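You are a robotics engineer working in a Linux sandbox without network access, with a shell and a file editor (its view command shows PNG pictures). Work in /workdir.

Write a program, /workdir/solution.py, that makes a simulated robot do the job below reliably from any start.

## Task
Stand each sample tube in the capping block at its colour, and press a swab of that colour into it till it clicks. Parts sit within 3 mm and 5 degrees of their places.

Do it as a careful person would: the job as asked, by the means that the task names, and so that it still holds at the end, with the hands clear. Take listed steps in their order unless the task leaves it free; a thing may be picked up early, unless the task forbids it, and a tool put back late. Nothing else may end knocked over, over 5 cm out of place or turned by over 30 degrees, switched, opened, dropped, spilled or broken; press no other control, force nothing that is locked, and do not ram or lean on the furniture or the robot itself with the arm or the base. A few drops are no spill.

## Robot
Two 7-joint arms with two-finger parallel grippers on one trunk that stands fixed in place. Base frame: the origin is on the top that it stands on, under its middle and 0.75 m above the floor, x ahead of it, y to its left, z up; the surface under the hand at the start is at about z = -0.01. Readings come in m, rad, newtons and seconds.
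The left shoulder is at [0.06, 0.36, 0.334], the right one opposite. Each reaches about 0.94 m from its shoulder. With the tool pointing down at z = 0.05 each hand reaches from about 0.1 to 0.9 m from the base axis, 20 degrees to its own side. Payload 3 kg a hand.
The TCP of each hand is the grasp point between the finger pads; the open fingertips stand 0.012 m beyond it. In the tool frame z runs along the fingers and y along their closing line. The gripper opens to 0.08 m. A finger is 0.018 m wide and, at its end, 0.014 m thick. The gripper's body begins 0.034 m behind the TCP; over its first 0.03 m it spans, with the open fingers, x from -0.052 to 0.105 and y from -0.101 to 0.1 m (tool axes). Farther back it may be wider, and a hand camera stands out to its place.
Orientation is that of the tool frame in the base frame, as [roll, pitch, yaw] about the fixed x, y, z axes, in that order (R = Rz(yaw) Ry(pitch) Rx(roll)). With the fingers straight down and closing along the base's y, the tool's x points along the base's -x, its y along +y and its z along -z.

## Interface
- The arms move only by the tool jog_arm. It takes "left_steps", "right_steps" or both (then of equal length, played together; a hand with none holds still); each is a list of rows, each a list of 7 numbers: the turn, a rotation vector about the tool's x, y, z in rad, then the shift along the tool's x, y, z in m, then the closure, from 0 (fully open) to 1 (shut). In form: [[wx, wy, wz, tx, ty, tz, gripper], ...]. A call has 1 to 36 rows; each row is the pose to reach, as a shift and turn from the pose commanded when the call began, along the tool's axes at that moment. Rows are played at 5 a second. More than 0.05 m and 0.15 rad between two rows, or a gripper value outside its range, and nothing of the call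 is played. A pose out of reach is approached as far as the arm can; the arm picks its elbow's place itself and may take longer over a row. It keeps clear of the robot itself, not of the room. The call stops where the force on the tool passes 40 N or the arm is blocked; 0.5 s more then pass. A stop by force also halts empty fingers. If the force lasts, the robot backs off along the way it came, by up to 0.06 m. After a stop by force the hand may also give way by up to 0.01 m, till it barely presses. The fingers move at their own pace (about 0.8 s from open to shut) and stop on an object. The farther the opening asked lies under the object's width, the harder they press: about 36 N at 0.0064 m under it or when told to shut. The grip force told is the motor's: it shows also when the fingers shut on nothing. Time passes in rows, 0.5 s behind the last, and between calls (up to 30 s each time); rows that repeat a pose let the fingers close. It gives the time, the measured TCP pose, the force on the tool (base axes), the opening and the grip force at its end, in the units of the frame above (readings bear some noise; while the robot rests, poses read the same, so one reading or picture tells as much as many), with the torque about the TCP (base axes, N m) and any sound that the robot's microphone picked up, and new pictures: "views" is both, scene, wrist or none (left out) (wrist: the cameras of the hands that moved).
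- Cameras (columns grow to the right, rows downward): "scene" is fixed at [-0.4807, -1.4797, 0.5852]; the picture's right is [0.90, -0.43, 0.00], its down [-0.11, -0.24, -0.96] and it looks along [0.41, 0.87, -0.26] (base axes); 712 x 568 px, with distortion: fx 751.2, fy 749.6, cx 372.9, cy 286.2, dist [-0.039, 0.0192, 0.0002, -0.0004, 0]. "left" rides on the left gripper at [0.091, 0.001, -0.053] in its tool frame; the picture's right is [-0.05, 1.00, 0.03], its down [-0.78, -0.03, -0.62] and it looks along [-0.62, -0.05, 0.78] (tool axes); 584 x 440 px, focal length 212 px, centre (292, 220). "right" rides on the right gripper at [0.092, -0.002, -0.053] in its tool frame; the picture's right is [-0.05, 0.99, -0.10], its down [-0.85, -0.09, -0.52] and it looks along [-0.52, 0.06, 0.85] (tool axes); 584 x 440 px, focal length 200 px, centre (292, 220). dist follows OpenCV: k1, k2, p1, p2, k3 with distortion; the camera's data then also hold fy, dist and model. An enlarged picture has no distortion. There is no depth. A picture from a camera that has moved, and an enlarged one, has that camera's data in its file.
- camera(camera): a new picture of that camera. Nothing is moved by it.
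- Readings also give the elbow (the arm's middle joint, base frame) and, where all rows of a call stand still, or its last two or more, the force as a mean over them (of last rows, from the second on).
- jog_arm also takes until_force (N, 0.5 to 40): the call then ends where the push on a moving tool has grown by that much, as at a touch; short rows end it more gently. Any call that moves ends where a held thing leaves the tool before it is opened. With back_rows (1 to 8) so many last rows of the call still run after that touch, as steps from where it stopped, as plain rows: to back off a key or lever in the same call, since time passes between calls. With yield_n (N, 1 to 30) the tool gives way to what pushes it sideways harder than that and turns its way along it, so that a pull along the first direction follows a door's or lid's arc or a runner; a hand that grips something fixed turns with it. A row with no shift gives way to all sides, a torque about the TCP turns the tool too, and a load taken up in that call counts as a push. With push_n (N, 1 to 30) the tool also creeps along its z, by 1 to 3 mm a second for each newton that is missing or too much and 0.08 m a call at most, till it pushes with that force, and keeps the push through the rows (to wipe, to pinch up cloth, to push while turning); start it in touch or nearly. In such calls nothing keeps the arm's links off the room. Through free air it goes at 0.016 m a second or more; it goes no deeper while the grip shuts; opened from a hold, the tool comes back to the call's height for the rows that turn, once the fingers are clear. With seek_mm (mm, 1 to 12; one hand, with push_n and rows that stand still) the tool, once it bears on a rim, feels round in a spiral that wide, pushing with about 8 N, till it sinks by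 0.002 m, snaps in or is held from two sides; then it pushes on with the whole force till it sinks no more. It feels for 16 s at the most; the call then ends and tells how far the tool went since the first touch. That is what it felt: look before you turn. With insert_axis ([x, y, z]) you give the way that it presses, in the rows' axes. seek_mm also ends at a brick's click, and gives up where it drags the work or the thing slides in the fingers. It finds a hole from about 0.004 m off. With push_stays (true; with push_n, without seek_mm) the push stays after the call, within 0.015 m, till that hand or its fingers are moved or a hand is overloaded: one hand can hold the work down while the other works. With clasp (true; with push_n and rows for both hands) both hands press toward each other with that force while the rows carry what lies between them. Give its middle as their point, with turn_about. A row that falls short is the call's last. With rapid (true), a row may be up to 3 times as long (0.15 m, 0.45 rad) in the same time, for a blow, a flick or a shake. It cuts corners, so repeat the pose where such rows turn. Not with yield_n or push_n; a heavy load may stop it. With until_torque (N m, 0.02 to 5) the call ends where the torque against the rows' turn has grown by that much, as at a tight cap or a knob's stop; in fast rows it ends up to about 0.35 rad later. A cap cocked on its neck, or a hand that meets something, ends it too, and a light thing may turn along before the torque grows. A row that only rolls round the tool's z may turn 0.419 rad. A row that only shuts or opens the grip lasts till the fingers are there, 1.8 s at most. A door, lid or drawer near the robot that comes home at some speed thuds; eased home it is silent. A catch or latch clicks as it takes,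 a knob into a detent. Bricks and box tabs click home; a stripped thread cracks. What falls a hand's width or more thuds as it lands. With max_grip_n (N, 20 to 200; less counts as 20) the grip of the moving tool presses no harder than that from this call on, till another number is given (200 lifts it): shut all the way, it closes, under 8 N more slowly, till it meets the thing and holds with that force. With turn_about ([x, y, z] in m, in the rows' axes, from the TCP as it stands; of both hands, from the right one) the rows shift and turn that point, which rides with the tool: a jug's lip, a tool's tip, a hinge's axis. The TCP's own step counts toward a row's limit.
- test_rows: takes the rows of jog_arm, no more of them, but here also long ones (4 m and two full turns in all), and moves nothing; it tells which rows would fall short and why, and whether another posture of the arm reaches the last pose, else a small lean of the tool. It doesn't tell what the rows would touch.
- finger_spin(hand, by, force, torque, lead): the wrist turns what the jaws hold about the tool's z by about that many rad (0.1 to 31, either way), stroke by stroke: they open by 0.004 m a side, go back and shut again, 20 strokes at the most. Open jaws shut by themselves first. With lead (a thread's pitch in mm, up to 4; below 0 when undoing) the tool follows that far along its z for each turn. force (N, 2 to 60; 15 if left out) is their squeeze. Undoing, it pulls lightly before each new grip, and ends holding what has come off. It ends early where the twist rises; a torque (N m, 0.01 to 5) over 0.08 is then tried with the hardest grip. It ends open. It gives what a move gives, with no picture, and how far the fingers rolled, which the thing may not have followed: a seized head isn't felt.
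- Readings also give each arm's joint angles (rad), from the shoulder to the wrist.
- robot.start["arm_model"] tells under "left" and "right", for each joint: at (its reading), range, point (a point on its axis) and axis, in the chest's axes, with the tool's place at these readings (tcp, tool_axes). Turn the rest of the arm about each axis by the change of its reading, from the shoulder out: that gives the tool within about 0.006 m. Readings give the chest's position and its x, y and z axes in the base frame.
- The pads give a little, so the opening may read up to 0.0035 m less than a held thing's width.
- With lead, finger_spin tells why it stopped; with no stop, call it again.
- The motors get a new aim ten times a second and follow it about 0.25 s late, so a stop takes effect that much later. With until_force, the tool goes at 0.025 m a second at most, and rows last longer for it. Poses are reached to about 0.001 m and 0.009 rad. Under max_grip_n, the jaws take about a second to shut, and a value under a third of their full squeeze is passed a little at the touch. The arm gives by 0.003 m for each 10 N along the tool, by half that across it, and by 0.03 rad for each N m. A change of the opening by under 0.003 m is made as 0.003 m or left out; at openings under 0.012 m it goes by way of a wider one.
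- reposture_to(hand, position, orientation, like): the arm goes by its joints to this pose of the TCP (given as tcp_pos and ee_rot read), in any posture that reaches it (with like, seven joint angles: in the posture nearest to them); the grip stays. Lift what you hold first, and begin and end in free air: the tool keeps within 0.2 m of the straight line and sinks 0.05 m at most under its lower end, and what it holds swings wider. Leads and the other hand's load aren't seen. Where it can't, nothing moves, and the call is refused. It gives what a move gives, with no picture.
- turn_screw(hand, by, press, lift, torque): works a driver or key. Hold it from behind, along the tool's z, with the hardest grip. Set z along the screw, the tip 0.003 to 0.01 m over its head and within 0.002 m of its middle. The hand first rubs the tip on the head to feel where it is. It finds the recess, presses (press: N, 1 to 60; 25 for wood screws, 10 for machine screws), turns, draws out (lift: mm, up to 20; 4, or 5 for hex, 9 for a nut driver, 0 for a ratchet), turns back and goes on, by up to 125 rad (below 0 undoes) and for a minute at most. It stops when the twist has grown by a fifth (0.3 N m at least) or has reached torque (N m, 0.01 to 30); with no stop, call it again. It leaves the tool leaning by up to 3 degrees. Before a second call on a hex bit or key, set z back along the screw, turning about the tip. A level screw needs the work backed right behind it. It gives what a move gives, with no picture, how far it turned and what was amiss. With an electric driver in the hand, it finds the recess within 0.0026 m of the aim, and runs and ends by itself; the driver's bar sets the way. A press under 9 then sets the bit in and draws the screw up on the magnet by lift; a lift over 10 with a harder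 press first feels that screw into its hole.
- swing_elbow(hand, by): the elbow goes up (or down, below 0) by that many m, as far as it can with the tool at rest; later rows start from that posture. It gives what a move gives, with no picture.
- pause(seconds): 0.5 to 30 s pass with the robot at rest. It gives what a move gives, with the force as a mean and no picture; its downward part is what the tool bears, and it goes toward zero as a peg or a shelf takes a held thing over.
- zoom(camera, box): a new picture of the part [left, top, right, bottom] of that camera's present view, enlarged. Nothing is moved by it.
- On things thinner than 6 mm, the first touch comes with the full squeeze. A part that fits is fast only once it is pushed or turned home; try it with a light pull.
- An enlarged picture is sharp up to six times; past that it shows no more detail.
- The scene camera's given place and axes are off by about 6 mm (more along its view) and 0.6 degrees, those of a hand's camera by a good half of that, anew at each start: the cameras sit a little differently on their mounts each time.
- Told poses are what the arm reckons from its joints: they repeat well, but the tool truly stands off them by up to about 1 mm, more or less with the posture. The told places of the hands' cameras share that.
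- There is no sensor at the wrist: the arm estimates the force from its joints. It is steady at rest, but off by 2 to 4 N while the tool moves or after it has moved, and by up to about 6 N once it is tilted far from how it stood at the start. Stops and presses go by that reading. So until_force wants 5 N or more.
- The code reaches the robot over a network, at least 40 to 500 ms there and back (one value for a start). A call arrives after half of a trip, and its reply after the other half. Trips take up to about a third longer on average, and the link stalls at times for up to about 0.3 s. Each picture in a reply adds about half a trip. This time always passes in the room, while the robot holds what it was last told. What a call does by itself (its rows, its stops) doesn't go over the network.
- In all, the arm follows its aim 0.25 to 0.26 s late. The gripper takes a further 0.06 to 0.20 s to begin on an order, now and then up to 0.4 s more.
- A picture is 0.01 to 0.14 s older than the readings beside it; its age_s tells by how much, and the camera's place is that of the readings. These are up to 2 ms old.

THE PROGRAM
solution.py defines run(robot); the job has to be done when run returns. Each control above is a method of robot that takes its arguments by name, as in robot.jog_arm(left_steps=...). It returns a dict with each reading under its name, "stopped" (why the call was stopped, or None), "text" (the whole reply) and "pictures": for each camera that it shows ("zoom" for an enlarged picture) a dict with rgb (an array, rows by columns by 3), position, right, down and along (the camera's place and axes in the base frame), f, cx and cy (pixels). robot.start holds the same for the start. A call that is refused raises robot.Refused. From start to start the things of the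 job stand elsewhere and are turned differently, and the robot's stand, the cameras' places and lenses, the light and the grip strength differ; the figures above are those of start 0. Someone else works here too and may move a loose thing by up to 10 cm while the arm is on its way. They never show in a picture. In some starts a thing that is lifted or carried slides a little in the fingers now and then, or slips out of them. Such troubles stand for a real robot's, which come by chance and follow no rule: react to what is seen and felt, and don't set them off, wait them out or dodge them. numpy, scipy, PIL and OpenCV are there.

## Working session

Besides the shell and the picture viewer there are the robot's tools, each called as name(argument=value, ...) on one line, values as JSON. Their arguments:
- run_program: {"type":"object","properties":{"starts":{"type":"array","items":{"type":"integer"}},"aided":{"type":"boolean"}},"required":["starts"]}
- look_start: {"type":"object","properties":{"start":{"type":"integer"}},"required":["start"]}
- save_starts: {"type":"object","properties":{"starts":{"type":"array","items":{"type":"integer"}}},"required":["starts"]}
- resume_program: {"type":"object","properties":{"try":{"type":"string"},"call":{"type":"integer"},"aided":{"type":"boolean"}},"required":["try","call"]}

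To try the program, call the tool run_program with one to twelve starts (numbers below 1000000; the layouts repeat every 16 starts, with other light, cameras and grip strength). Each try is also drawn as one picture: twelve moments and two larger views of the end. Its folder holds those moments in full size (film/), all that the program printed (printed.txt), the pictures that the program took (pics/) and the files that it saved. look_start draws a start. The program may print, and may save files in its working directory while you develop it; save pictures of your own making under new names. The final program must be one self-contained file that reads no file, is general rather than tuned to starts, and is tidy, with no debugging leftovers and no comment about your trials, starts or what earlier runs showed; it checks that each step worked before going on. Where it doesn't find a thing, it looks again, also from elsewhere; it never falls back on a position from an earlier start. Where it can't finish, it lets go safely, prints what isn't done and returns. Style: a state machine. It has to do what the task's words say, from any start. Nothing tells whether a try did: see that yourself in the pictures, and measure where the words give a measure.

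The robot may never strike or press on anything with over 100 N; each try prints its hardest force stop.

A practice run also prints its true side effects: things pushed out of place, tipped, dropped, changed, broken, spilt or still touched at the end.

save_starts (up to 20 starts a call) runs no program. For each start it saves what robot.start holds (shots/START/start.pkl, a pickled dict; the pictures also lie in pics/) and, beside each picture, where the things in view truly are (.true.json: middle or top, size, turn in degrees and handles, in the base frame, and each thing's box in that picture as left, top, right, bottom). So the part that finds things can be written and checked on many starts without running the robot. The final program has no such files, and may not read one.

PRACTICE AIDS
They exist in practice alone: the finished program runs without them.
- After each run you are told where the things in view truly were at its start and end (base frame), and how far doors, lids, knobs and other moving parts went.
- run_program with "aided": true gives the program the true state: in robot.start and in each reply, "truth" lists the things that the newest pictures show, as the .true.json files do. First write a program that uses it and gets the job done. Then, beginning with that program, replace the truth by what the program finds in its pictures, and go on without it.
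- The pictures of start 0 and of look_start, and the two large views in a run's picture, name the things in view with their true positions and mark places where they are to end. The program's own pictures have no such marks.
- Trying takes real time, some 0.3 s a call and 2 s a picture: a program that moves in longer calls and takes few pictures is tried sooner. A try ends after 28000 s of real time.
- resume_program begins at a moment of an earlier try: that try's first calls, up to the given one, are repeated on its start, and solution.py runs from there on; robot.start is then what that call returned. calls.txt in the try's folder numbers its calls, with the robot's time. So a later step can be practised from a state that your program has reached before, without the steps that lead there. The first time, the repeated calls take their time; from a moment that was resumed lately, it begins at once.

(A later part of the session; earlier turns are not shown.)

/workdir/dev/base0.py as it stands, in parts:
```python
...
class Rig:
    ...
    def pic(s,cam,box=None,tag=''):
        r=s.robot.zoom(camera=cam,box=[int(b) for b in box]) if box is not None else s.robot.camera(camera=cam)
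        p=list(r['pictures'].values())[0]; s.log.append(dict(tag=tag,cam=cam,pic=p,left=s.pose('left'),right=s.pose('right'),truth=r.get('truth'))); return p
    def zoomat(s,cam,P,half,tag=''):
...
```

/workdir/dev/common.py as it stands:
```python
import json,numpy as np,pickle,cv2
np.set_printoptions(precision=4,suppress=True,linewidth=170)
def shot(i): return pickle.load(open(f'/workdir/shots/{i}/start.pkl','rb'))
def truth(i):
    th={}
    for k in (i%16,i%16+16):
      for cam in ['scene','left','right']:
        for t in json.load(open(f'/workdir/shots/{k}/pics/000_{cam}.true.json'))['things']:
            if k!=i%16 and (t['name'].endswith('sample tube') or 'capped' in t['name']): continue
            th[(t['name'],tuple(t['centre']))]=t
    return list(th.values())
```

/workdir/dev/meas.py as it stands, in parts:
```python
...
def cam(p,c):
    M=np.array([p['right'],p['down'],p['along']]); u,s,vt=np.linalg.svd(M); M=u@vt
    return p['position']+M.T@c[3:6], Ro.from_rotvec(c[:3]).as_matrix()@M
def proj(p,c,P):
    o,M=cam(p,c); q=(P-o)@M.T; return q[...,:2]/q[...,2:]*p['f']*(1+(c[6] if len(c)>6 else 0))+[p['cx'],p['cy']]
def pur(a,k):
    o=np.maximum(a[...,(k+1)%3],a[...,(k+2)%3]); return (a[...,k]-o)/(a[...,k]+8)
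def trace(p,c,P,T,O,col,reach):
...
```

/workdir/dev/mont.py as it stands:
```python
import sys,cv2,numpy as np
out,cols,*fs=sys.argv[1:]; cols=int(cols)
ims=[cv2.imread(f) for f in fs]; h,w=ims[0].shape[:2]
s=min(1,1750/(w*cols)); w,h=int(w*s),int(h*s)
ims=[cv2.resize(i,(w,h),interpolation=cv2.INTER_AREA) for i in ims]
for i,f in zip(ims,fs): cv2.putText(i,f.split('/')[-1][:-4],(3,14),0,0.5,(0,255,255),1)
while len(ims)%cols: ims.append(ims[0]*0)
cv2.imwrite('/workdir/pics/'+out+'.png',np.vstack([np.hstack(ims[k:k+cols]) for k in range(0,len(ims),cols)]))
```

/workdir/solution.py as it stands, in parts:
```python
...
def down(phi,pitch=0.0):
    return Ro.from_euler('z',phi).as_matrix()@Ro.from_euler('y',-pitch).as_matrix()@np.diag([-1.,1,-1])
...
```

```bash
cd /workdir/dev; sed -i 's|return (a\[...,k\]-o)/(a\[...,k\]+8)|return np.maximum(0,(a[...,k]-o)/(a[...,k]+8))|; /e\[.tag.\],e/d' meas.py; python3 meas.py; cat > meas2.py <<'E'
from meas import *
x=np.load('c7.npy'); cr=x[:7]
E={e['tag']:e for e in L}
def cyl(o,a,r,z0,z1,eye,fartop=False,rt=None):
    e=eye-o; e=e-a*(e@a); d=np.linalg.norm(e); e/=d; s=np.cross(a,e); h=np.arccos(r/d)
    P=[];T=[];O=[]; t=np.linspace(0.06,0.94,20)[:,None]; an=np.linspace(-1.1,1.1,15)[:,None]
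    for sg in (1,-1):
        n=np.cos(h)*e+sg*np.sin(h)*s; P.append(o+r*n+a*(z0+t*(z1-z0))); T.append(0*t+a); O.append(0*t+n)
    n=np.cos(an)*e+np.sin(an)*s; tt=-np.sin(an)*e+np.cos(an)*s
    P.append(o+r*n+a*z0);T.append(tt);O.append(0*n-a)
    P.append(o+(-rt if fartop else r)*n+a*z1);T.append(tt);O.append(0*n+a)
    P=np.vstack(P); return P,np.vstack(T),np.vstack(O),np.zeros(len(P),int)
def fit(p,c,model,x,show=None):
    x=np.array(x,float)
    for reach in (30,12,4,3):
        m,n,ok=trace(p,c,*model(x),reach)
        r=least_squares(lambda x:((proj(p,c,model(x)[0])-m)*n).sum(1)[ok],x,loss='cauchy',f_scale=max(0.4,reach/8),x_scale='jac'); x=r.x
    return x*1000,ok.sum(),np.median(np.abs(r.fun)).round(2)
Z=np.array([0,0,1.])
for t in ['pretube','attube','griptube']:
    p=E[t]['pic']; eye=cam(p,cr)[0]
    print(t,E[t]['right'][0],fit(p,cr,lambda x:cyl(x[:3],Z,0.0091,-x[3],0,eye),[0.262,0.219,0.09,0.056]))
p=E['sidetube']['pic']; c0=np.zeros(7); eye=p['position']; P=E['sidetube']['right'][0]
r=fit(p,c0,lambda x:cyl(x[:3],Z,0.0091,-x[3],0,eye),[*(P+[0,0,0.005]),0.056]); print(P,r); o=r[0][:3]/1000
def draw(e,o,prof,name):
    p=e['pic']; im=cv2.resize(p['rgb'][...,::-1],None,fx=1.5,fy=1.5,interpolation=cv2.INTER_CUBIC); a=np.linspace(0,6.283,40)[:,None]
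    for z,r in prof:
        for u,v in proj(p,c0,o+[0,0,z/1e3]+r/1e3*(np.cos(a)*[1,0,0]+np.sin(a)*[0,1,0])): cv2.circle(im,(int(round((u+.5)*1.5-.5)),int(round((v+.5)*1.5-.5))),0,(0,255,255),-1)
    return im
prof=[(10,9),(0,9.1),(-56,9.1),(-90,5),(-88,7.5),(-83,9)]
A=[draw(E[t],o,prof,t)[:,200:700] for t in ['sidetubefoot','sidetubetop']]
p=E['sideswabcap']['pic']; eye=cam(p,cr)[0]; P=E['sideswabcap']['left'][0]; c0=cr
r=fit(p,cr,lambda x:cyl(x[:3],Z,0.009,-x[3],0,eye,True,0.008),[*(P+[0,0,0.01]),0.026]); print(P,r); o=r[0][:3]/1000
prof=[(0,8),(-26,9),(-35,5.3),(-33,6.5),(-110,0),(-97,1.3)]
A+=[draw(E[t],o,prof,t)[:,250:600] for t in ['sideswabcap','sideswab']]
cv2.imwrite('../pics/m1.png',np.hstack(A))
for t in ['preswab','atswab','gripswab']:
    p=E[t]['pic']; c0=np.zeros(7); eye=cam(p,c0)[0]
    print(t,E[t]['left'][0],fit(p,c0,lambda x:cyl(x[:3],Z,0.009,-x[3],0,eye,True,x[4]),[0.251,-0.244,0.121,0.026,0.008]))
E
python3 meas2.py
```

```text
[ 0.7081 -3.5191  2.8599  1.3322  4.3689 -2.6661  0.    ] [ 0.2088 -0.0079  0.0313 -1.6458] [39.7845 25.8604 15.8738 25.702   9.6804 -0.4015] 0.19321493878013707 1151
   [ 0.0288 -0.0216 -0.162   0.199 ] 0.15281424828422488
   [-0.0549 -0.0107 -0.063  -0.2751] 0.18393179973416676
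   [ 0.0855  0.05    0.2476 -0.0809] 0.14660483802286617
   [-0.171   0.2698 -0.4809 -0.9556] 0.17154284356357863
   [ 0.0217 -0.0483  0.092  -0.2831] 0.4602551140409348
[ 0.3828 -3.6621  2.9283  1.3103  4.4035 -2.8324  1.4747] [ 0.2088 -0.0079  0.0313 -1.6457] [39.7756 25.8595 15.8721 25.7007  9.6793 -0.3994] 0.18890939892428213 1151
   [ 0.0304 -0.0159 -0.1507  0.2034] 0.15300831633159656
   [-0.0545 -0.015  -0.0659 -0.2645] 0.18398849868431996
   [ 0.0664  0.0537  0.2047 -0.0613] 0.14529024867229684
   [-0.1577  0.2352 -0.4269 -0.9763] 0.16512623385088954
   [ 0.0251 -0.0599  0.1114 -0.3649] 0.46125579270531875
pretube [0.2622 0.2186 0.1402] (array([262.7229, 222.2635,  87.9716,  57.9914]), np.int64(69), np.float64(0.16))
attube [0.2622 0.2189 0.086 ] (array([262.6993, 222.3535,  90.4105,  58.1237]), np.int64(69), np.float64(0.14))
griptube [0.2624 0.2189 0.0849] (array([261.884 , 222.6197,  90.8252,  58.0746]), np.int64(69), np.float64(0.23))
[0.3804 0.0298 0.3104] (array([381.5793,  36.031 , 321.1797,  56.2048]), np.int64(52), np.float64(0.1))
[0.3604 0.0503 0.3103] (array([360.5904,  53.198 , 320.4206,  25.2773]), np.int64(40), np.float64(0.27))
preswab [ 0.2519 -0.2438  0.1615] (array([ 252.6372, -238.3263,  126.9621,   23.6066,    8.8158]), np.int64(70), np.float64(0.24))
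atswab [ 0.2507 -0.2442  0.1116] (array([  252.9766,  -251.085 , -1248.4199, -1340.0176,     3.6411]), np.int64(12), np.float64(1.04))
gripswab [ 0.2508 -0.2441  0.1114] (array([ 250.6568, -245.9037,  117.9554,   22.5112,    3.8603]), np.int64(35), np.float64(0.16))
```

View /workdir/pics/m1.png

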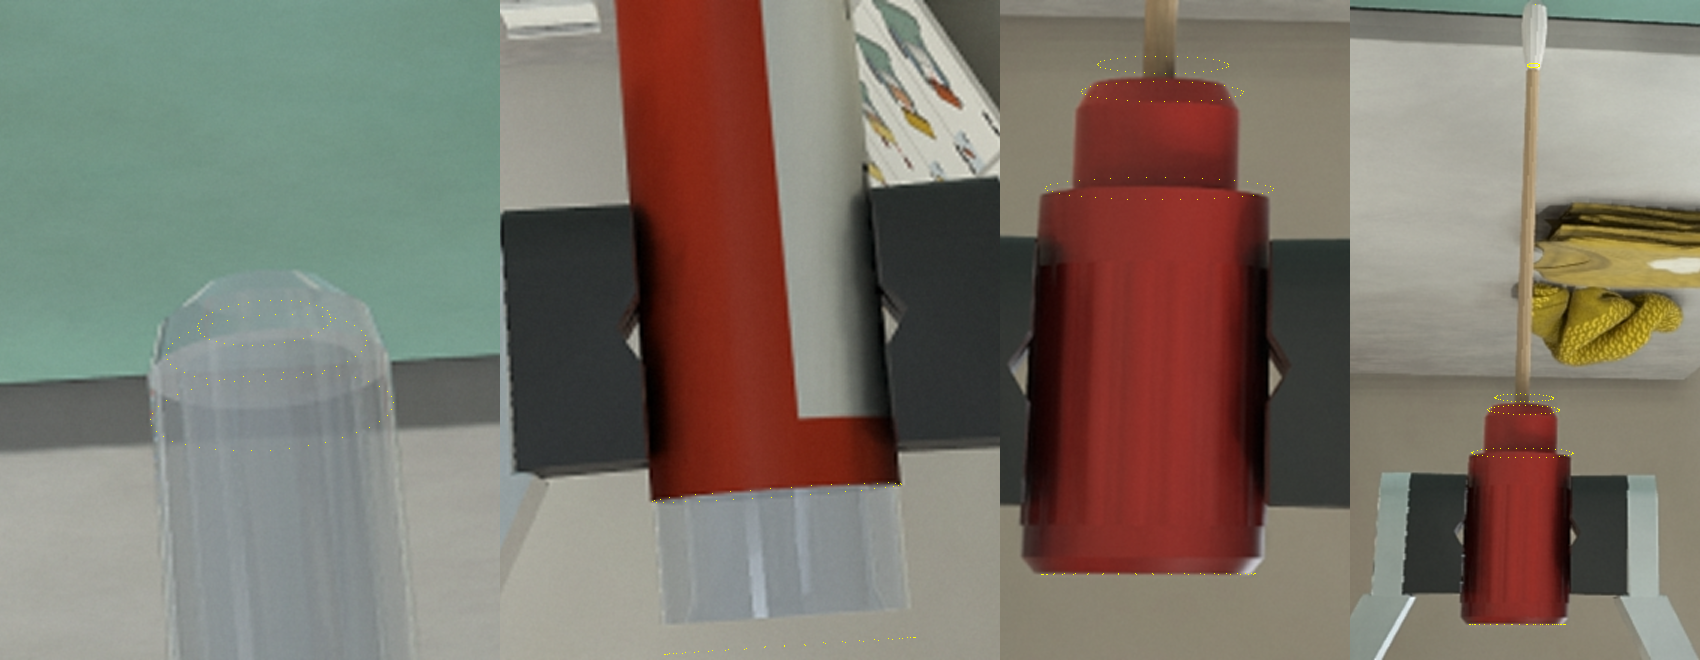

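```bash
cd /workdir/dev
cat > col.py <<'E'
from common import *
import glob
def pr(c,P):
    M=np.array([c['right'],c['down'],c['along']]); K=np.array([[c['f'],0,c['cx']],[0,c.get('fy',c['f']),c['cy']],[0,0,1]])
    q=(np.array(P)-c['position'])@M.T
    if q[2]<0.05: return np.array([-1,-1])
    return cv2.projectPoints(q[None],np.zeros(3),np.zeros(3),K,np.array(c.get('dist',np.zeros(5))))[0][0,0]
def pur(a): return np.stack([(a[...,k]-np.maximum(a[...,(k+1)%3],a[...,(k+2)%3]))/(a[...,k]+10) for k in range(3)],-1)
S={k:[] for k in ['red','green','blue','table','carton']}; ratio=[]
for d in glob.glob('../shots/*'):
    i=int(d.split('/')[-1]); s=shot(i)
    for cam in ['scene','left','right']:
        c=s['pictures'][cam]; im=cv2.blur(c['rgb'].astype(np.float32),(3,3)); p=pur(im); g=[];tb=[]
        for t in json.load(open(f'{d}/pics/000_{cam}.true.json'))['things']:
            l,u,r,b=np.maximum(t['box'],0); n=t['name'].split()[0]
            if 'capped' in t['name'] and r-l>8 and b-u>8:
                k=['red','green','blue'].index(n); q=p[u:b,l:r,k].ravel()
                if len(q)>60: j=np.argsort(q)[-20]; S[n].append([q[j],*im[u:b,l:r].reshape(-1,3)[j],i]); g+=[q[j]]*(k==1)
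            if n=='taped': S['carton'].append([np.percentile(p[u:b,l:r,0],90),0,0,0,i])
            if n=='leaflet':
                a=np.radians(t['yaw']); P=np.array(t['centre'])+0.17*np.array([np.sin(a),-np.cos(a),0]); P[2]=0; x,y=pr(c,P).astype(int)
                if 0<x<im.shape[1] and 0<y<im.shape[0] and im[y,x,1]>im[y,x,0]*1.08: S['table'].append([p[y,x,1],*im[y,x],i,p[y,x,2]]); tb.append(p[y,x,1])
        if g and tb: ratio.append((round(float(np.median(g)),2),round(float(tb[0]),2)))
np.set_printoptions(precision=2)
for k,v in S.items():
    v=np.array(v); v=v[np.argsort(v[:,0])]; print(k,len(v)); print(v[(np.array([0.01,.05,.5,.95,0.999])*len(v)).astype(int)])
print(np.array(S['table'])[:,5].max(), sorted(ratio,key=lambda r:r[0]-r[1])[:8])
E
python3 col.py
```

```text
Traceback (most recent call last):
  File "/workdir/dev/col.py", line 15, in <module>
    l,u,r,b=np.maximum(t['box'],0); n=t['name'].split()[0]
                       ~^^^^^^^
KeyError: 'box'
```

```bash
cd /workdir/dev; sed -i "s/^            l,u,r,b=/            if 'box' not in t or min(t['box'][2:])<3: continue\n            l,u,r,b=/" col.py; python3 col.py
```

```text
red 89
[[  0.18 130.22 104.33  85.11  10.  ]
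 [  0.56 134.22  53.78  47.11  23.  ]
 [  0.63 139.67  45.89  40.22  13.  ]
 [  0.7  202.33  52.89  46.11   3.  ]
 [  0.75 179.11  38.22  23.67  24.  ]]
green 94
[[   0.31   88.22  132.22   76.   1000.  ]
 [   0.35   76.89  138.44   86.22   29.  ]
 [   0.43   66.89  138.44   74.22   20.  ]
 [   0.52   49.    125.33   55.     26.  ]
 [   0.53   47.11  124.11   52.56   18.  ]]
blue 88
[[ -0.23 194.11 174.89 156.22  10.  ]
 [  0.29  63.67  83.   120.33  24.  ]
 [  0.39  64.56  88.44 150.33  48.  ]
 [  0.46  49.89  80.44 156.11  23.  ]
 [  0.47  50.11  98.56 195.11   3.  ]]
table 79
[[ -0.07 101.33 126.89 137.     3.     0.07]
 [ -0.04  99.11 121.56 127.22  18.     0.04]
 [  0.07 130.78 167.89 155.78  10.    -0.07]
 [  0.16  95.22 127.44 105.44  14.    -0.19]
 [  0.19 112.44 154.56 124.11  13.    -0.23]]
carton 68
[[ 0.11  0.    0.    0.   23.  ]
 [ 0.17  0.    0.    0.   20.  ]
 [ 0.22  0.    0.    0.   22.  ]
 [ 0.31  0.    0.    0.   13.  ]
 [ 0.37  0.    0.    0.   24.  ]]
0.06878308951854706 [(0.31, 0.09), (0.37, 0.12), (0.42, 0.14), (0.35, 0.07), (0.46, 0.17), (0.41, 0.1), (0.45, 0.14), (0.46, 0.15)]
```

```bash
cd /workdir; cat > src/10_geometry.py <<'E'
"""Stand each sample tube in the capping block at its colour and click a swab into it.

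The job is a state machine (see Job). It finds the block, calibrates both hand cameras on
it, surveys the table, and then moves one part at a time: first the tubes, then the swabs.
Every step is checked by sight, force or sound before the next one begins.
Lengths are in metres, angles in radians and forces in newtons.
"""

import enum
import itertools
import re
from dataclasses import dataclass, field, replace
from typing import NamedTuple

import cv2
import numpy as np
from scipy import ndimage
from scipy.optimize import least_squares
from scipy.spatial.transform import Rotation

# ----------------------------------------------------------------------------------------
# The things of the job
# ----------------------------------------------------------------------------------------

COLOURS = ("red", "green", "blue")  # a colour is the index of its channel in a picture
UP = np.array([0.0, 0.0, 1.0])

HOLE_COUNT = 6
HOLE_PITCH = 0.040
BLOCK_HEIGHT = 0.036
PATCH_SIZE = (0.026, 0.016)  # the colour patch beside a hole: along and across the block
PATCH_OFFSET = 0.026

PART_RADIUS = 0.009
LABEL_SPAN = (0.008, 0.064)  # depths under a tube's mouth
CAP_LENGTH = 0.025           # depths under a swab's top
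PLUG_END = 0.033
STICK_END = 0.097


class Kind(NamedTuple):
    name: str
    length: float
    grip_depth: float     # of the TCP under the part's top
    racked_top: float     # heights over the table
    seated_top: float
    holder_height: float


TUBE = Kind("tube", 0.100, 0.013, 0.106, 0.106, 0.028)
SWAB = Kind("swab", 0.110, 0.008, 0.127, 0.131, 0.102)


def unit(vectors):
    return vectors / np.maximum(np.linalg.norm(vectors, axis=-1, keepdims=True), 1e-12)


def wrap(angle):
    return (angle + np.pi) % (2 * np.pi) - np.pi


def bearing(vector):
    return np.arctan2(vector[1], vector[0])


def level(angle):
    """The level unit vector with this bearing."""
    return np.array([np.cos(angle), np.sin(angle), 0.0])


def at_height(point, z):
    return np.array([point[0], point[1], z])


def flat_distance(a, b):
    return np.linalg.norm((a - b)[..., :2], axis=-1)


def angle_between(a, b):
    return np.arccos(np.clip(a @ b, -1.0, 1.0))


def ramp(value, zero, one):
    return np.clip((value - zero) / (one - zero), 0.0, 1.0)


@dataclass(eq=False)
class Part:
    """A tube or a swab: the middle of its upper end, and its axis from the foot to there."""

    kind: Kind
    colour: int
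    top: np.ndarray
    axis: np.ndarray = field(default_factory=UP.copy)

    def at(self, depth):
        return self.top - depth * self.axis

    @property
    def foot(self):
        return self.at(self.kind.length)

    @property
    def tilt(self):
        return angle_between(self.axis, UP)

    def __str__(self):
        return f"{COLOURS[self.colour]} {self.kind.name}"


class Block(NamedTuple):
    """The capping block: the middle of its row of holes, and the bearing of that row."""

    centre: np.ndarray
    yaw: float
    colours: tuple

    @property
    def along(self):
        return level(self.yaw)

    @property
    def across(self):
        """From the patches to the holes."""
        return level(self.yaw + np.pi / 2)

    @property
    def table(self):
        return self.centre[2] - BLOCK_HEIGHT

    def hole(self, slot):
        return self.centre + (slot - (HOLE_COUNT - 1) / 2) * HOLE_PITCH * self.along

    def patch(self, slot):
        return self.hole(slot) - PATCH_OFFSET * self.across

    def nudged(self, change):
        return Block(self.centre + change[:3], self.yaw + change[3], self.colours)


class Pose(NamedTuple):
    """A place of the TCP; the columns of axes are the tool's x, y and z."""

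    position: np.ndarray
    axes: np.ndarray

    @classmethod
    def downward(cls, position, heading, lean=0.0):
        """The camera looks toward the heading, and a positive lean swings the tips that way."""
        turn = Rotation.from_euler("ZY", [heading, -lean]).as_matrix()
        return cls(np.array(position, float), turn * [-1.0, 1.0, -1.0])

    @property
    def heading(self):
        return wrap(bearing(self.axes[:, 1]) - np.pi / 2)

    @property
    def lean(self):
        return np.arctan2(self.axes[:, 2] @ level(self.heading), -self.axes[2, 2])

    def shifted(self, shift):
        return Pose(self.position + shift, self.axes)

    def at_height(self, z):
        return Pose(at_height(self.position, z), self.axes)

    def to_base(self, part):
        return replace(part, top=self.position + self.axes @ part.top, axis=self.axes @ part.axis)

    def to_tool(self, part):
        return replace(part, top=(part.top - self.position) @ self.axes, axis=part.axis @ self.axes)


E
cat > src/20_vision.py <<'E'
# ----------------------------------------------------------------------------------------
# Cameras and pictures
# ----------------------------------------------------------------------------------------

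def purity(rgb):
    """How purely red, green and blue each pixel is, whatever its brightness."""
    r, g, b = np.moveaxis(rgb, -1, 0)
    excess = np.stack([r - np.maximum(g, b) - abs(g - b) / 2,
                       g - np.maximum(r, b) - abs(r - b) / 2,
                       b - np.maximum(r, g)], axis=-1)
    return np.maximum(excess, 0) / (np.maximum(rgb, 0) + 10)


def sample(image, pixels, outside=0.0):
    """The image's values at a 2-D array of pixel positions."""
    pixels = pixels.astype(np.float32)
    return cv2.remap(image, pixels[..., 0], pixels[..., 1], cv2.INTER_LINEAR,
                     borderMode=cv2.BORDER_CONSTANT, borderValue=(outside,) * 3)


class View:
    """A picture with its geometry, corrected by what is known of its camera's mounting."""

    def __init__(self, picture, camera):
        self.camera = camera
        self.rgb = picture["rgb"].astype(np.float32)
        self.size = np.array(self.rgb.shape[1::-1])
        self.focal = picture["f"]
        self.middle = np.array([picture["cx"], picture["cy"]])
        self.told_eye = np.array(picture["position"], float)
        self.told_axes = np.array([picture["right"], picture["down"], picture["along"]], float)
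        pure = purity(cv2.GaussianBlur(self.rgb, (0, 0), 0.7))
        self.paint = ramp(pure, np.float32([0.22, 0.16, 0.13]), np.float32([0.42, 0.30, 0.28]))

    @property
    def eye(self):
        return self.told_eye + self.camera.shift @ self.told_axes

    def project(self, points):
        local = (points - self.eye) @ (self.camera.turn @ self.told_axes).T
        return self.middle + self.focal * local[..., :2] / np.maximum(local[..., 2:], 1e-3)

    def on_level(self, pixels, z):
        """Where the rays of these pixels meet the height z."""
        local = np.c_[(pixels - self.middle) / self.focal, np.ones(len(pixels))]
        rays = local @ (self.camera.turn @ self.told_axes)
        return self.eye + rays * (z - self.eye[2]) / np.minimum(rays[:, 2:], -1e-3)

    def shows(self, pixels):
        return np.all((pixels >= 0) & (pixels <= self.size - 1), axis=-1)

    def scale(self, point):
        """Pixels to the metre at this point."""
        return self.focal / max((point - self.eye) @ self.told_axes[2], 1e-3)

    def paint_at(self, points, outside=0.0):
        return sample(self.paint, self.project(points), outside)


class Camera:
    """The scene camera, or the camera of a hand whose pose is given by mount()."""

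    MAX_ZOOM = 5.0

    def __init__(self, robot, name, mount=lambda: Pose(np.zeros(3), np.eye(3))):
        self.robot = robot
        self.name = name
        self.mount = mount
        self.correct(np.zeros(6))
        self.first_pose = mount()
        self.first_view = View(robot.start["pictures"][name], self)

    def correct(self, error):
        self.turn = Rotation.from_rotvec(error[:3]).as_matrix()
        self.shift = np.array(error[3:])

    def take(self, low=-np.inf, high=np.inf):
        """A picture of the box between two pixels; by default of the whole field."""
        size = self.first_view.size
        low, high = np.clip(low, 0, size), np.clip(high, 0, size)
        half = size / 2 * max(np.max((high - low) / size), 1 / self.MAX_ZOOM)
        middle = np.clip((low + high) / 2, half, size - half)
        box = [int(round(edge)) for edge in (*(middle - half), *(middle + half))]
        return View(self.robot.zoom(camera=self.name, box=box)["pictures"]["zoom"], self)

    def look_at(self, points, margin):
        """A picture that is just large enough for these points and a margin round them."""
        around = np.array(points)[:, None] + margin * np.r_[np.eye(3), -np.eye(3)]
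        pose = self.mount()
        local = (around.reshape(-1, 3) - pose.position) @ pose.axes
        pixels = self.first_view.project(self.first_pose.position + local @ self.first_pose.axes.T)
        return self.take(pixels.min(axis=0), pixels.max(axis=0))


# ----------------------------------------------------------------------------------------
# Fitting the outlines of coloured shapes
# ----------------------------------------------------------------------------------------

def border(points, tangent, outward, colour):
    """Rows of an outline: a point, the outline's direction there, the way out, the colour."""
    zeros = np.zeros_like(points)
    return np.c_[points, zeros + tangent, zeros + outward, zeros[:, 0] + colour]


def block_outline(block):
    steps = np.linspace(-0.35, 0.35, 4)[:, None]
    long_side, short_side = PATCH_SIZE[0] * block.along, PATCH_SIZE[1] * block.across
    return np.vstack([
        border(block.patch(slot) + sign * out / 2 + steps * side, unit(side), sign * unit(out), colour)
        for slot, colour in enumerate(block.colours)
        for out, side in ((long_side, short_side), (short_side, long_side))
        for sign in (1, -1)])


def part_outline(part, eye):
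    """The outline of a tube's label or a swab's cap, as seen from the eye."""
    offset = eye - part.top
    aside = offset - part.axis * (offset @ part.axis)
    front = unit(aside)
    side = np.cross(part.axis, front)
    angles = np.linspace(-1.1, 1.1, 15)[:, None]
    spokes = np.cos(angles) * front + np.sin(angles) * side
    tangents = np.cos(angles) * side - np.sin(angles) * front

    def arc(depth, radius, outward):
        return border(part.at(depth) + radius * spokes, tangents, outward * part.axis, part.colour)

    def flanks(depths):
        graze = min(PART_RADIUS / np.linalg.norm(aside), 1.0)
        normals = [graze * front + sign * np.sqrt(1 - graze ** 2) * side for sign in (1, -1)]
        return [border(part.at(depths[:, None]) + PART_RADIUS * normal, part.axis, normal, part.colour)
                for normal in normals]

    if part.kind is TUBE:
        # Only the label's two ends are coloured all round; between them it has a white field.
        upper, lower = LABEL_SPAN
        band = np.linspace(0.001, 0.003, 3)
        return np.vstack([arc(upper, PART_RADIUS, 1), arc(lower, PART_RADIUS, -1),
                          *flanks(np.r_[upper + band, lower - band])])
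    bevel = 0.0005
    crown = np.copysign(PART_RADIUS - bevel, -(offset @ part.axis))
    return np.vstack([arc(bevel, crown, 1), arc(CAP_LENGTH, PART_RADIUS, -1),
                      *flanks(np.linspace(0.003, CAP_LENGTH - 0.002, 10))])


def trace(view, outline, reach):
    """Seeks the colour's edge within reach (pixels) of each outline point.

    Gives the edges' pixels, the normals along which they were sought, and which were found.
    """
    points = outline[:, :3]
    pixels = view.project(points)
    normals = unit(view.project(points + 1e-4 * outline[:, 3:6]) - pixels)[:, ::-1] * [1, -1]
    outward = view.project(points + 1e-4 * outline[:, 6:9]) - pixels
    normals *= np.sign(np.sum(outward * normals, axis=1, keepdims=True))

    offsets = np.arange(-reach - 4, reach + 4.01, 0.5)
    spots = pixels[:, None] + offsets[:, None] * normals[:, None]
    profiles = sample(view.rgb, spots)
    rows = np.arange(len(points))
    slope = np.linalg.norm(ndimage.gaussian_filter1d(profiles, 1.5, axis=1, order=1), axis=2)
    pure = purity(ndimage.gaussian_filter1d(profiles, 1.5, axis=1))[rows, :, outline[:, 9].astype(int)]
    drop = np.roll(pure, 5, axis=1) - np.roll(pure, -5, axis=1)
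    peaks = (slope >= np.roll(slope, 1, axis=1)) & (slope > np.roll(slope, -1, axis=1))
    strength = slope * np.minimum(drop, 0.3) * (peaks & (drop > 0.1) & (abs(offsets) <= reach))

    best = strength.argmax(axis=1)
    found = (strength[rows, best] > 0) & view.shows(spots).all(axis=1)
    before, peak, after = (slope[rows, best + step] for step in (-1, 0, 1))
    distance = offsets[best] + 0.25 * (after - before) / np.maximum(2 * peak - before - after, 1e-6)
    return pixels + (distance * found)[:, None] * normals, normals, found


def fit_outline(views, outline_of, spread, reach):
    """The change, of about the given spread, that lays outline_of(change, view) on the edges.

    Edges are first sought within reach (metres). Also gives, for each view, the share of the
    outline that lies on an edge in the end.
    """
    spread = np.array(spread)
    change = np.zeros(len(spread))

    def gaps(change, view, edges):
        pixels, normals, found = edges
        return np.sum((view.project(outline_of(change, view)[:, :3]) - pixels) * normals, axis=1)[found]

    def misfit(change, traced):
        scaled = np.concatenate([gaps(change, view, edges) / width for view, edges, width in traced])
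        return np.r_[np.sign(scaled) * np.sqrt(np.log1p(scaled ** 2)), change / spread]

    for fraction in (1.0, 0.5, 0.2, 0.0):
        traced = []
        for view in views:
            outline = outline_of(change, view)
            pixels = np.clip(fraction * reach * view.scale(outline[:, :3].mean(axis=0)), 2.5, 40)
            traced.append((view, trace(view, outline, pixels), pixels / 5))
        change = least_squares(misfit, change, x_scale=spread, args=(traced,), max_nfev=12).x
    return change, [np.sum(abs(gaps(change, view, edges)) < 1.2) / len(edges[2])
                    for view, edges, _ in traced]


def nudged(part, change, pivot):
    """The part shifted by change[:3] and tipped by change[3:] about a depth on its axis."""
    axis = unit(part.axis + change[3:] - part.axis * (change[3:] @ part.axis))
    return replace(part, top=part.at(pivot) + change[:3] + pivot * axis, axis=axis)


def fit_part(views, part, shift, tip, pivot=0.0, reach=0.004):
    """The part as the views show it, and how well each view agrees.

    It is expected to have shifted by about shift (x, y, z) and tipped by about tip.
    """
    change, shares = fit_outline(
        views, lambda change, view: part_outline(nudged(part, change, pivot), view.eye),
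        [*shift, tip, tip, tip], reach)
    return nudged(part, change, pivot), shares


def outline_contrast(view, outline, gap):
    """How much more of its colour lies just inside the outline than just outside it."""
    step = gap * outline[:, 6:9]
    inside, outside = view.paint_at(np.array([outline[:, :3] - step, outline[:, :3] + step]))
    return np.mean((inside - outside)[np.arange(len(outline)), outline[:, 9].astype(int)])


# ----------------------------------------------------------------------------------------
# Finding things
# ----------------------------------------------------------------------------------------

WORK_AREA = np.array([[-0.05, -0.75], [0.80, 0.75]])


def in_work_area(points):
    return np.all((points[..., :2] > WORK_AREA[0]) & (points[..., :2] < WORK_AREA[1]), axis=-1)


def level_grid(low, high, step, z):
    xs, ys = np.arange(low[0], high[0], step), np.arange(low[1], high[1], step)
    return np.stack([*np.meshgrid(xs, ys, indexing="ij"), np.full((len(xs), len(ys)), z)], axis=-1)


def find_patches(view, z):
    """Places and colours of the blobs that could be patches of the block at the height z."""
    places, colours = [], []
    for colour in range(len(COLOURS)):
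        mask = (view.paint[..., colour] > 0.5).astype(np.uint8)
        _, _, stats, middles = cv2.connectedComponentsWithStats(mask)
        for pixel_count, middle in zip(stats[1:, cv2.CC_STAT_AREA], middles[1:]):
            if pixel_count < 8:
                continue
            place, right, below = view.on_level(middle + np.array([[0, 0], [1, 0], [0, 1]]), z)
            area = pixel_count * abs(np.cross(right - place, below - place)[2])
            if in_work_area(place) and 0.45 < area / np.prod(PATCH_SIZE) < 1.6:
                places.append(place)
                colours.append(colour)
    return np.array(places), np.array(colours)


def find_block(view, z):
    """The block, where the view shows its whole row of patches at about the height z."""
    places, colours = find_patches(view, z)
    best_error, block = 0.004, None
    for first, last in itertools.permutations(places, 2):
        row = last - first
        across = np.cross(UP, unit(row))
        # The patches lie on the side of the holes that faces the worker.
        if across[0] < 0 or abs(np.linalg.norm(row) / (HOLE_COUNT - 1) / HOLE_PITCH - 1) > 0.12:
            continue
        distances = flat_distance(np.linspace(first, last, HOLE_COUNT)[:, None], places)
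        error = distances.min(axis=1).max()
        if error < best_error:
            best_error = error
            block = Block((first + last) / 2 + PATCH_OFFSET * across, bearing(row),
                          tuple(int(colour) for colour in colours[distances.argmin(axis=1)]))
    return block


def calibrate_on_block(camera, views, block):
    """Corrects the camera's mounting so that all views agree on the block, and gives that."""
    def outline_of(change, _):
        camera.correct(change[4:])
        return block_outline(block.nudged(change))

    change, shares = fit_outline(views, outline_of, [0.02] * 3 + [0.1] + [0.003] * 3 + [0.003] * 3, 0.010)
    camera.correct(change[4:])
    return block.nudged(change), shares


def colour_clusters(view, table):
    """Boxes (pixels) round the largest groups of coloured things in the work area."""
    rows, columns = np.nonzero(view.paint.max(axis=2) > 0.8)
    near = in_work_area(view.on_level(np.c_[columns, rows], table + 0.06))
    mask = np.zeros(view.rgb.shape[:2], np.uint8)
    mask[rows[near], columns[near]] = 1
    count, groups, stats, _ = cv2.connectedComponentsWithStats(cv2.dilate(mask, np.ones((25, 25), np.uint8)))
    weights = np.bincount(groups[mask > 0], minlength=count)
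    return [(stats[group, :2], stats[group, :2] + stats[group, 2:4])
            for group in np.argsort(-weights)[:4] if weights[group] >= 15]


def upright_score(view, kind, tops):
    """For a grid of places: how much each colour looks like an upright part with its top there."""
    front = unit((view.eye - tops) * [1, 1, 0])
    side = np.cross(UP, front)

    def paint(depth, angle, radius=PART_RADIUS, outside=0.0):
        spoke = np.cos(angle) * front + np.sin(angle) * side
        return view.paint_at(tops - depth * UP + radius * spoke, outside)

    def end(depth, inward):
        return np.mean([paint(depth + inward, angle) - paint(depth - inward, angle, outside=1.0)
                        for angle in (-0.9, 0.0, 0.9)], axis=0)

    def flanks(depth):
        return np.min([paint(depth, angle, 0.007) - paint(depth, angle, 0.012, 1.0) / 2
                       for angle in (-1.3, 1.3)], axis=0)

    if kind is TUBE:
        upper, lower = LABEL_SPAN
        body = np.max([paint((upper + lower) / 2, angle) for angle in (-1.1, 0.0, 1.1)], axis=0)
        return (2 * end(upper, 0.002) + end(lower, -0.002) + body / 2 + flanks(upper + 0.003) / 2) / 4
    crown = np.mean([paint(0.0, angle, 0.006) - paint(0.0, angle, 0.012, 1.0)
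                     for angle in (2.2, np.pi, -2.2)], axis=0)
    return (crown + end(CAP_LENGTH, -0.003) + flanks(0.012)) / 3 * paint(0.0, 0.0, 0.0)


def confirm(views, guess, tip):
    """Fits a guessed part in the views that show it; gives it with its support, 0 to 1."""
    showing = [view for view in views if view.shows(view.project(guess.top))]
    showing = sorted(showing, key=lambda view: -outline_contrast(view, part_outline(guess, view.eye), 0.002))[:3]
    if len(showing) < 2:
        return guess, 0.0
    part, _ = fit_part(showing, guess, (0.003, 0.003, 0.0005), tip, reach=0.003)
    shares = sorted(fit_part([view], part, (0.001, 0.001, 0.0002), 0.002, reach=0.002)[1][0] for view in showing)
    return part, np.mean(shares[-2:])


def find_upright(views, kind, z):
    """The parts of this kind that stand upright with their tops at the height z."""
    step = 0.0015
    grid = level_grid(*WORK_AREA, step, z)
    scores = {}
    for view in views:
        coarse = view.paint_at(grid[::4, ::4] - 0.012 * UP).max(axis=2) > 0.5
        for window in ndimage.find_objects(ndimage.label(ndimage.binary_dilation(coarse, iterations=4))[0]):
            window = tuple(slice(4 * span.start, 4 * span.stop) for span in window)
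            score = cv2.dilate(upright_score(view, kind, grid[window]), np.ones((3, 3), np.uint8))
            best = scores.setdefault(tuple(view.told_eye.round(2)), np.zeros(grid.shape, np.float32))
            best[window] = np.maximum(best[window], score)
    if len(scores) < 2:
        return []
    votes = cv2.blur(np.sum(np.square(list(scores.values())), axis=0), (3, 3))
    strongest = votes.max(axis=2)
    peaks = np.argwhere((strongest == ndimage.maximum_filter(strongest, 15)) & (strongest > 0.5))
    parts = []
    for i, j in sorted(peaks, key=lambda peak: -strongest[tuple(peak)])[:3 * HOLE_COUNT]:
        guess = Part(kind, int(votes[i, j].argmax()), grid[i, j])
        if all(flat_distance(guess.top, other.top) > 2 * PART_RADIUS for other in parts):
            part, support = confirm(views, guess, 0.001)
            log("cand", guess, guess.top, round(float(strongest[i, j]), 2), part.top, round(support, 2))  #DEV
            if support > 0.55:
                parts.append(part)
    return parts


def bare_table(view, block):
    """Which pixels have the colour that the table has round the block."""
    tint = np.log(cv2.GaussianBlur(view.rgb, (0, 0), 1.2) + 8)
    tint -= tint.mean(axis=2, keepdims=True)
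    around = level_grid(block.centre - 0.15, block.centre + 0.15, 0.01, block.table)
    pixels = view.project(around)
    samples = sample(tint, pixels)[view.shows(pixels)]
    if len(samples) < 50:
        return np.zeros(tint.shape[:2], np.float32)
    strength = np.linalg.norm(samples, axis=1)
    reference = np.median(samples[strength >= np.percentile(strength, 40)], axis=0)
    return (np.linalg.norm(tint - reference, axis=2) < 0.55 * np.linalg.norm(reference)).astype(np.float32)


E
cat > src/30_arm.py <<'E'
# ----------------------------------------------------------------------------------------
# Arms
# ----------------------------------------------------------------------------------------

class Setback(Exception):
    """A step did not work out."""


class Arm:
    """One arm with its gripper, its camera and its latest readings."""

    FULL_OPENING = 0.08
    MAX_ROWS = 36
    PARK_RADIUS = 0.33
    PARK_HEIGHT = 0.70

    def __init__(self, robot, name):
        self.robot = robot
        self.name = name
        self.side = 1 if name == "left" else -1
        self.readings = robot.start
        chest = np.array(robot.start["chest position"])
        self.shoulder = chest + robot.start["arm_model"][name]["point"][0]
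        self.opening = self.width
        self.park_bearing = bearing(self.pose.position - self.shoulder)
        self.camera = Camera(robot, name, lambda: self.pose)

    def reading(self, what):
        return np.array(self.readings[f"{self.name}_{what}"])

    @property
    def pose(self):
        return Pose(self.reading("tcp_pos"), Rotation.from_euler("xyz", self.reading("ee_rot")).as_matrix())

    @property
    def width(self):
        return float(self.reading("grip_width"))

    @property
    def holding(self):
        return self.opening == 0 and abs(self.width - 2 * PART_RADIUS) < 0.005

    def polar(self, pose):
        """A pose as radius and bearing from the shoulder, height, twist and lean of the hand."""
        outward = bearing(pose.position - self.shoulder)
        easiest = -self.side * np.pi / 4
        twist = easiest + wrap(pose.heading - outward - easiest)
        return np.array([flat_distance(pose.position, self.shoulder), outward, pose.position[2], twist, pose.lean])

    def from_polar(self, radius, outward, z, twist=0.0, lean=0.0):
        return Pose.downward(at_height(self.shoulder + radius * level(outward), z), outward + twist, lean)

    def sweep(self, start, goal):
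        """Poses on a way round the arm's own base, with a soft start and a soft end."""
        first, last = self.polar(start), self.polar(goal)
        span = last - first
        length = np.linalg.norm([span[0], span[1] * max(first[0], last[0]), span[2]])
        turn = np.hypot(span[1] + span[3], span[4])
        count = int(np.ceil(max(length / 0.028, turn / 0.085, 1)))
        fractions = (1 - np.cos(np.pi * np.arange(1, count) / count)) / 2
        return [self.from_polar(*(first + fraction * span)) for fraction in fractions] + [goal]

    def route(self, start, goal, height):
        """Poses straight up to at least this height, across, and straight down."""
        corners = [start, start.at_height(max(start.position[2], height)),
                   goal.at_height(max(goal.position[2], height)), goal]
        legs = [self.sweep(a, b) for a, b in itertools.pairwise(corners)
                if np.linalg.norm(self.row(a, b)) > 1e-3]
        return [pose for leg in legs for pose in leg] or [goal]

    @staticmethod
    def row(start, goal):
        turn = Rotation.from_matrix(start.axes.T @ goal.axes).as_rotvec()
        return np.r_[turn, (goal.position - start.position) @ start.axes]

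    def steps(self, poses):
        closure = float(np.clip(1 - self.opening / self.FULL_OPENING, 0, 1))
        start = self.pose
        return {f"{self.name}_steps": [[*map(float, self.row(start, pose)), closure] for pose in poses]}

    def reachable_share(self, poses):
        """The share of these poses, from the first on, that the arm could pass from where it is."""
        picks = np.unique(np.linspace(len(poses) - 1, 0, self.MAX_ROWS).round().astype(int))
        try:
            reply = self.robot.test_rows(**self.steps([poses[pick] for pick in picks]))
        except self.robot.Refused:
            return 0.0
        shortfall = re.search(r"fall short\D*(\d+)", reply["text"])
        if shortfall: log("test", self.name, len(picks), reply["text"][:260])  #DEV
        return picks[int(shortfall[1]) - 1] / len(poses) if shortfall else 1.0

    def jog(self, poses, **options):
        self.readings = self.robot.jog_arm(**self.steps(poses), **options)
        return self.readings

    def follow(self, poses):
        """Passes these poses through free air."""
        for first in range(0, len(poses), self.MAX_ROWS):
            chunk = poses[first:first + self.MAX_ROWS]
            stopped = self.jog(chunk)["stopped"]
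            miss = self.row(self.pose, chunk[-1])
            if stopped or np.linalg.norm(miss[3:]) > 0.006 or np.linalg.norm(miss[:3]) > 0.03:
                raise Setback(stopped or f"the {self.name} hand fell short")

    def travel(self, goal, height):
        """Goes to the goal if the whole way is in reach, and tells whether it was."""
        poses = self.route(self.pose, goal, height)
        if self.reachable_share(poses) < 1:
            return False
        self.follow(poses)
        return True

    def settle(self, goal):
        """Closes in on a goal that is near."""
        for _ in range(3):
            miss = self.row(self.pose, goal)
            if np.linalg.norm(miss[3:]) < 0.0005 and np.linalg.norm(miss[:2]) < 0.008:
                return
            self.follow(self.sweep(self.pose, goal))

    def shift(self, shift):
        self.follow(self.sweep(self.pose, self.pose.shifted(shift)))

    def feel(self, shift, force, step):
        """Moves in short steps until the push has grown by this force; tells whether it has."""
        count = int(np.clip(np.ceil(np.linalg.norm(shift) / step), 1, self.MAX_ROWS))
        start = self.pose
        reply = self.jog([start.shifted(shift * (row + 1) / count) for row in range(count)], until_force=force)
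        return reply["stopped"] is not None

    def grip(self, opening):
        self.opening = opening
        self.jog([self.pose] * 2)

    def park(self):
        """Stands tall over its own base, out of the other arm's way."""
        if self.pose.position[2] < self.PARK_HEIGHT - 0.05:
            goal = self.from_polar(self.PARK_RADIUS, self.park_bearing, self.PARK_HEIGHT)
            radius, outward, z, twist, lean = self.polar(self.pose)
            over = self.from_polar(np.clip(radius, 0.3, 0.7), outward, max(z, 0.36), twist, lean / 2)
            self.follow(self.route(self.pose, over, 0.25) + self.sweep(over, goal))


E
cat > dev/devlog.py <<'E'
np.set_printoptions(precision=4, suppress=True, linewidth=200, legacy="1.25")  #DEV
import pickle, time  #DEV
def log(*a): print(*a, file=LOGF, flush=True)  #DEV
LOGF = open("log.txt", "w")  #DEV
class Spy:  #DEV
    def __init__(s, robot): s._r = robot; s.start = robot.start; s.Refused = robot.Refused; s.n = 0; s.pics = []; s.truth = robot.start.get("truth"); s.last = robot.start  #DEV
    def __getattr__(s, name):  #DEV
        def call(**kw):  #DEV
            r = getattr(s._r, name)(**kw); s.n += 1  #DEV
            if name == "zoom": s.truth = r.get("truth"); s.pics.append(dict(n=s.n, cam=kw["camera"], pic=r["pictures"]["zoom"], truth=s.truth, state=getattr(s, "_state", None), last={k: v for k, v in s.last.items() if k.startswith(kw["camera"])})); log("  #", s.n, "zoom", kw)  #DEV
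            elif name != "test_rows":  #DEV
                s.last = r; h = kw.get("hand") or ("left" if "left_steps" in kw else "right")  #DEV
                log("  #", s.n, name, h, r["clock"], r[h + "_tcp_pos"], "q", r[h + "_joint angles"], "F", r[h + "_force"], "w", r[h + "_grip_width"], r[h + "_finger_force"], {k: v for k, v in kw.items() if "steps" not in k}, [(k, v) for k, v in r.items() if k not in s.start and "allow" not in k and "mean" not in k and "head" not in k])  #DEV
            return r  #DEV
        if name.startswith("_"): raise AttributeError(name)  #DEV
        return call  #DEV
    def save(s):  #DEV
        for e in s.pics: e["pic"] = dict(e["pic"], rgb=cv2.imencode(".png", e["pic"]["rgb"])[1])  #DEV
        pickle.dump(dict(start=s.start, pics=s.pics, extra=EXTRA), open("log.pkl", "wb"))  #DEV
EXTRA = {}  #DEV
E
cat > dev/t_survey.py <<'E'
def run(robot):
    robot = Spy(robot)
    try: main(robot)
    finally: robot.save()
def main(robot):
    D=np.radians
    arms=[Arm(robot,'left'),Arm(robot,'right')]; scene=Camera(robot,'scene')
    robot._state='find'
    blocks=[]
    for a in arms:
        a.travel(a.from_polar(0.34,a.park_bearing,0.5,0,D(-25)),0.36)
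        v=a.camera.look_at([[0.1,-0.35,0],[0.1,0.35,0],[0.45,-0.35,0],[0.45,0.35,0]],0.0); blocks.append(find_block(v,0.03)); a.park()
    blocks.append(find_block(scene.look_at([[0.1,-0.35,0],[0.1,0.35,0],[0.45,-0.35,0],[0.45,0.35,0]],0.0),0.03))
    log(*blocks,sep='\n') if 0 else [log(b) for b in blocks]
    block=[b for b in blocks if b][0]
    views=[]
    for a in arms:
        robot._state='cal'; V=[]
        r,o,*_=a.polar(Pose.downward(block.centre,0)); r=max(r,0.33)
        for tw,lean,z in [(60,15,0.2),(0,-20,0.26),(-90,20,0.18),(-175,0,0.18)]:
            if a.travel(a.from_polar(r,o,z,D(tw)*a.side,D(lean)),0.18 if V else 0.36):
                V.append(a.camera.look_at([block.patch(0),block.patch(5)],0.04)); log(find_block(V[-1],block.centre[2]))
        b=[b for b in (find_block(v,block.centre[2]) for v in V) if b]
        t=time.time(); block,sh=calibrate_on_block(a.camera,V,b[0]._replace(centre=np.mean([x.centre for x in b],0)))
        print(a.name,block.centre,round(block.yaw,4),np.array(sh).round(2),a.camera.shift*1e3,round(time.time()-t,1))
        EXTRA[a.name]=(a.camera.turn,a.camera.shift,tuple(block))
        robot._state='survey'
        for s,t in [(0.28,0.08),(0.0,0.08*a.side)]:
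            r,o,*_=a.polar(Pose.downward(block.centre-a.side*s*block.along+t*block.across,0))
            if a.travel(a.from_polar(max(r,0.3),o,0.37,0,D(-25)),0.36):
                w=a.camera.take()
                views+=[a.camera.take(*b) for b in colour_clusters(w,block.table)]
        a.park()
    t=time.time()
    print([len(find_upright(views,k,block.table+k.racked_top)) for k in (TUBE,SWAB)],len(views),round(time.time()-t,1))
E
cat src/10_geometry.py dev/devlog.py src/20_vision.py src/30_arm.py dev/t_survey.py > solution.py
```

```text
(no output)
```

run_program(starts=[13], aided=true)

```text
start 13: the program crashed; ended at 72 s after 36 calls; force stops 0; side effects: none; picture: runs/009_start13/film.png
truly, at the start (base frame, m): red sample tube middle [0.326, 0.431, 0.05], turned 117.0 degrees; blue sample tube middle [0.377, 0.44, 0.05], turned 48.0 degrees; green sample tube middle [0.369, 0.483, 0.05], turned 87.0 degrees; red sample tube middle [0.318, 0.474, 0.05], turned -148.0 degrees; blue sample tube middle [0.385, 0.397, 0.05], turned -28.0 degrees; green sample tube middle [0.334, 0.387, 0.05], turned -8.0 degrees; red capped swab middle [0.106, 0.007, 0.066], turned 44.0 degrees; blue capped swab middle [0.158, 0.011, 0.066], turned 88.0 degrees; green capped swab middle [0.099, 0.094, 0.066], turned 123.0 degrees; red capped swab middle [0.103, 0.05, 0.066], turned 65.0 degrees; blue capped swab middle [0.154, 0.055, 0.066], turned 70.0 degrees; green capped swab middle [0.151, 0.099, 0.066], turned 160.0 degrees; leaflet middle [0.574, 0.218, 0.127], turned -92.0 degrees; white tube holder middle [0.352, 0.435, 0.008], turned -80.0 degrees; taped carton of sample tubes middle [0.637, 0.67, 0.074], turned -92.0 degrees
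truly, at the end (base frame, m): red sample tube middle [0.326, 0.431, 0.05], turned 117.0 degrees; blue sample tube middle [0.377, 0.44, 0.05], turned 48.0 degrees; green sample tube middle [0.369, 0.483, 0.05], turned 87.0 degrees; red sample tube middle [0.318, 0.474, 0.05], turned -148.0 degrees; blue sample tube middle [0.385, 0.397, 0.05], turned -28.0 degrees; green sample tube middle [0.334, 0.387, 0.05], turned -8.0 degrees; red capped swab middle [0.106, 0.007, 0.066], turned 44.0 degrees; blue capped swab middle [0.158, 0.011, 0.066], turned 88.0 degrees; green capped swab middle [0.099, 0.094, 0.066], turned 123.0 degrees; red capped swab middle [0.103, 0.05, 0.066], turned 65.0 degrees; blue capped swab middle [0.154, 0.055, 0.066], turned 70.0 degrees; green capped swab middle [0.151, 0.099, 0.066], turned 160.0 degrees; white swab holder middle [0.129, 0.053, 0.045], turned -85.0 degrees; white tube holder middle [0.352, 0.435, 0.008], turned -80.0 degrees; leaflet middle [0.574, 0.218, 0.127], turned -92.0 degrees
left [0.2445 0.2133 0.03  ] -1.6305 [0.62 1.   0.84 1.  ] [1.7284 0.3594 1.9264] 0.9
right [0.2442 0.2148 0.0247] -1.6243 [1. 1.] [ 0.1694 -2.3266 -2.3429] 0.5
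Traceback (most recent call last):
  File "solution.py", line 718, in run
    try: main(robot)
         ~~~~^^^^^^^
  File "solution.py", line 748, in main
    a.park()
    ~~~~~~^^
  File "solution.py", line 713, in park
    self.follow(self.route(self.pose, over, 0.25) + self.sweep(over, goal))
    ~~~~~~~~~~~^^^^^^^^^^^^^^^^^^^^^^^^^^^^^^^^^^^^^^^^^^^^^^^^^^^^^^^^^^^^
  File "solution.py", line 675, in follow
    raise Setback(stopped or f"the {self.name} hand fell short")
<run_path>.Setback: the right hand fell short
```

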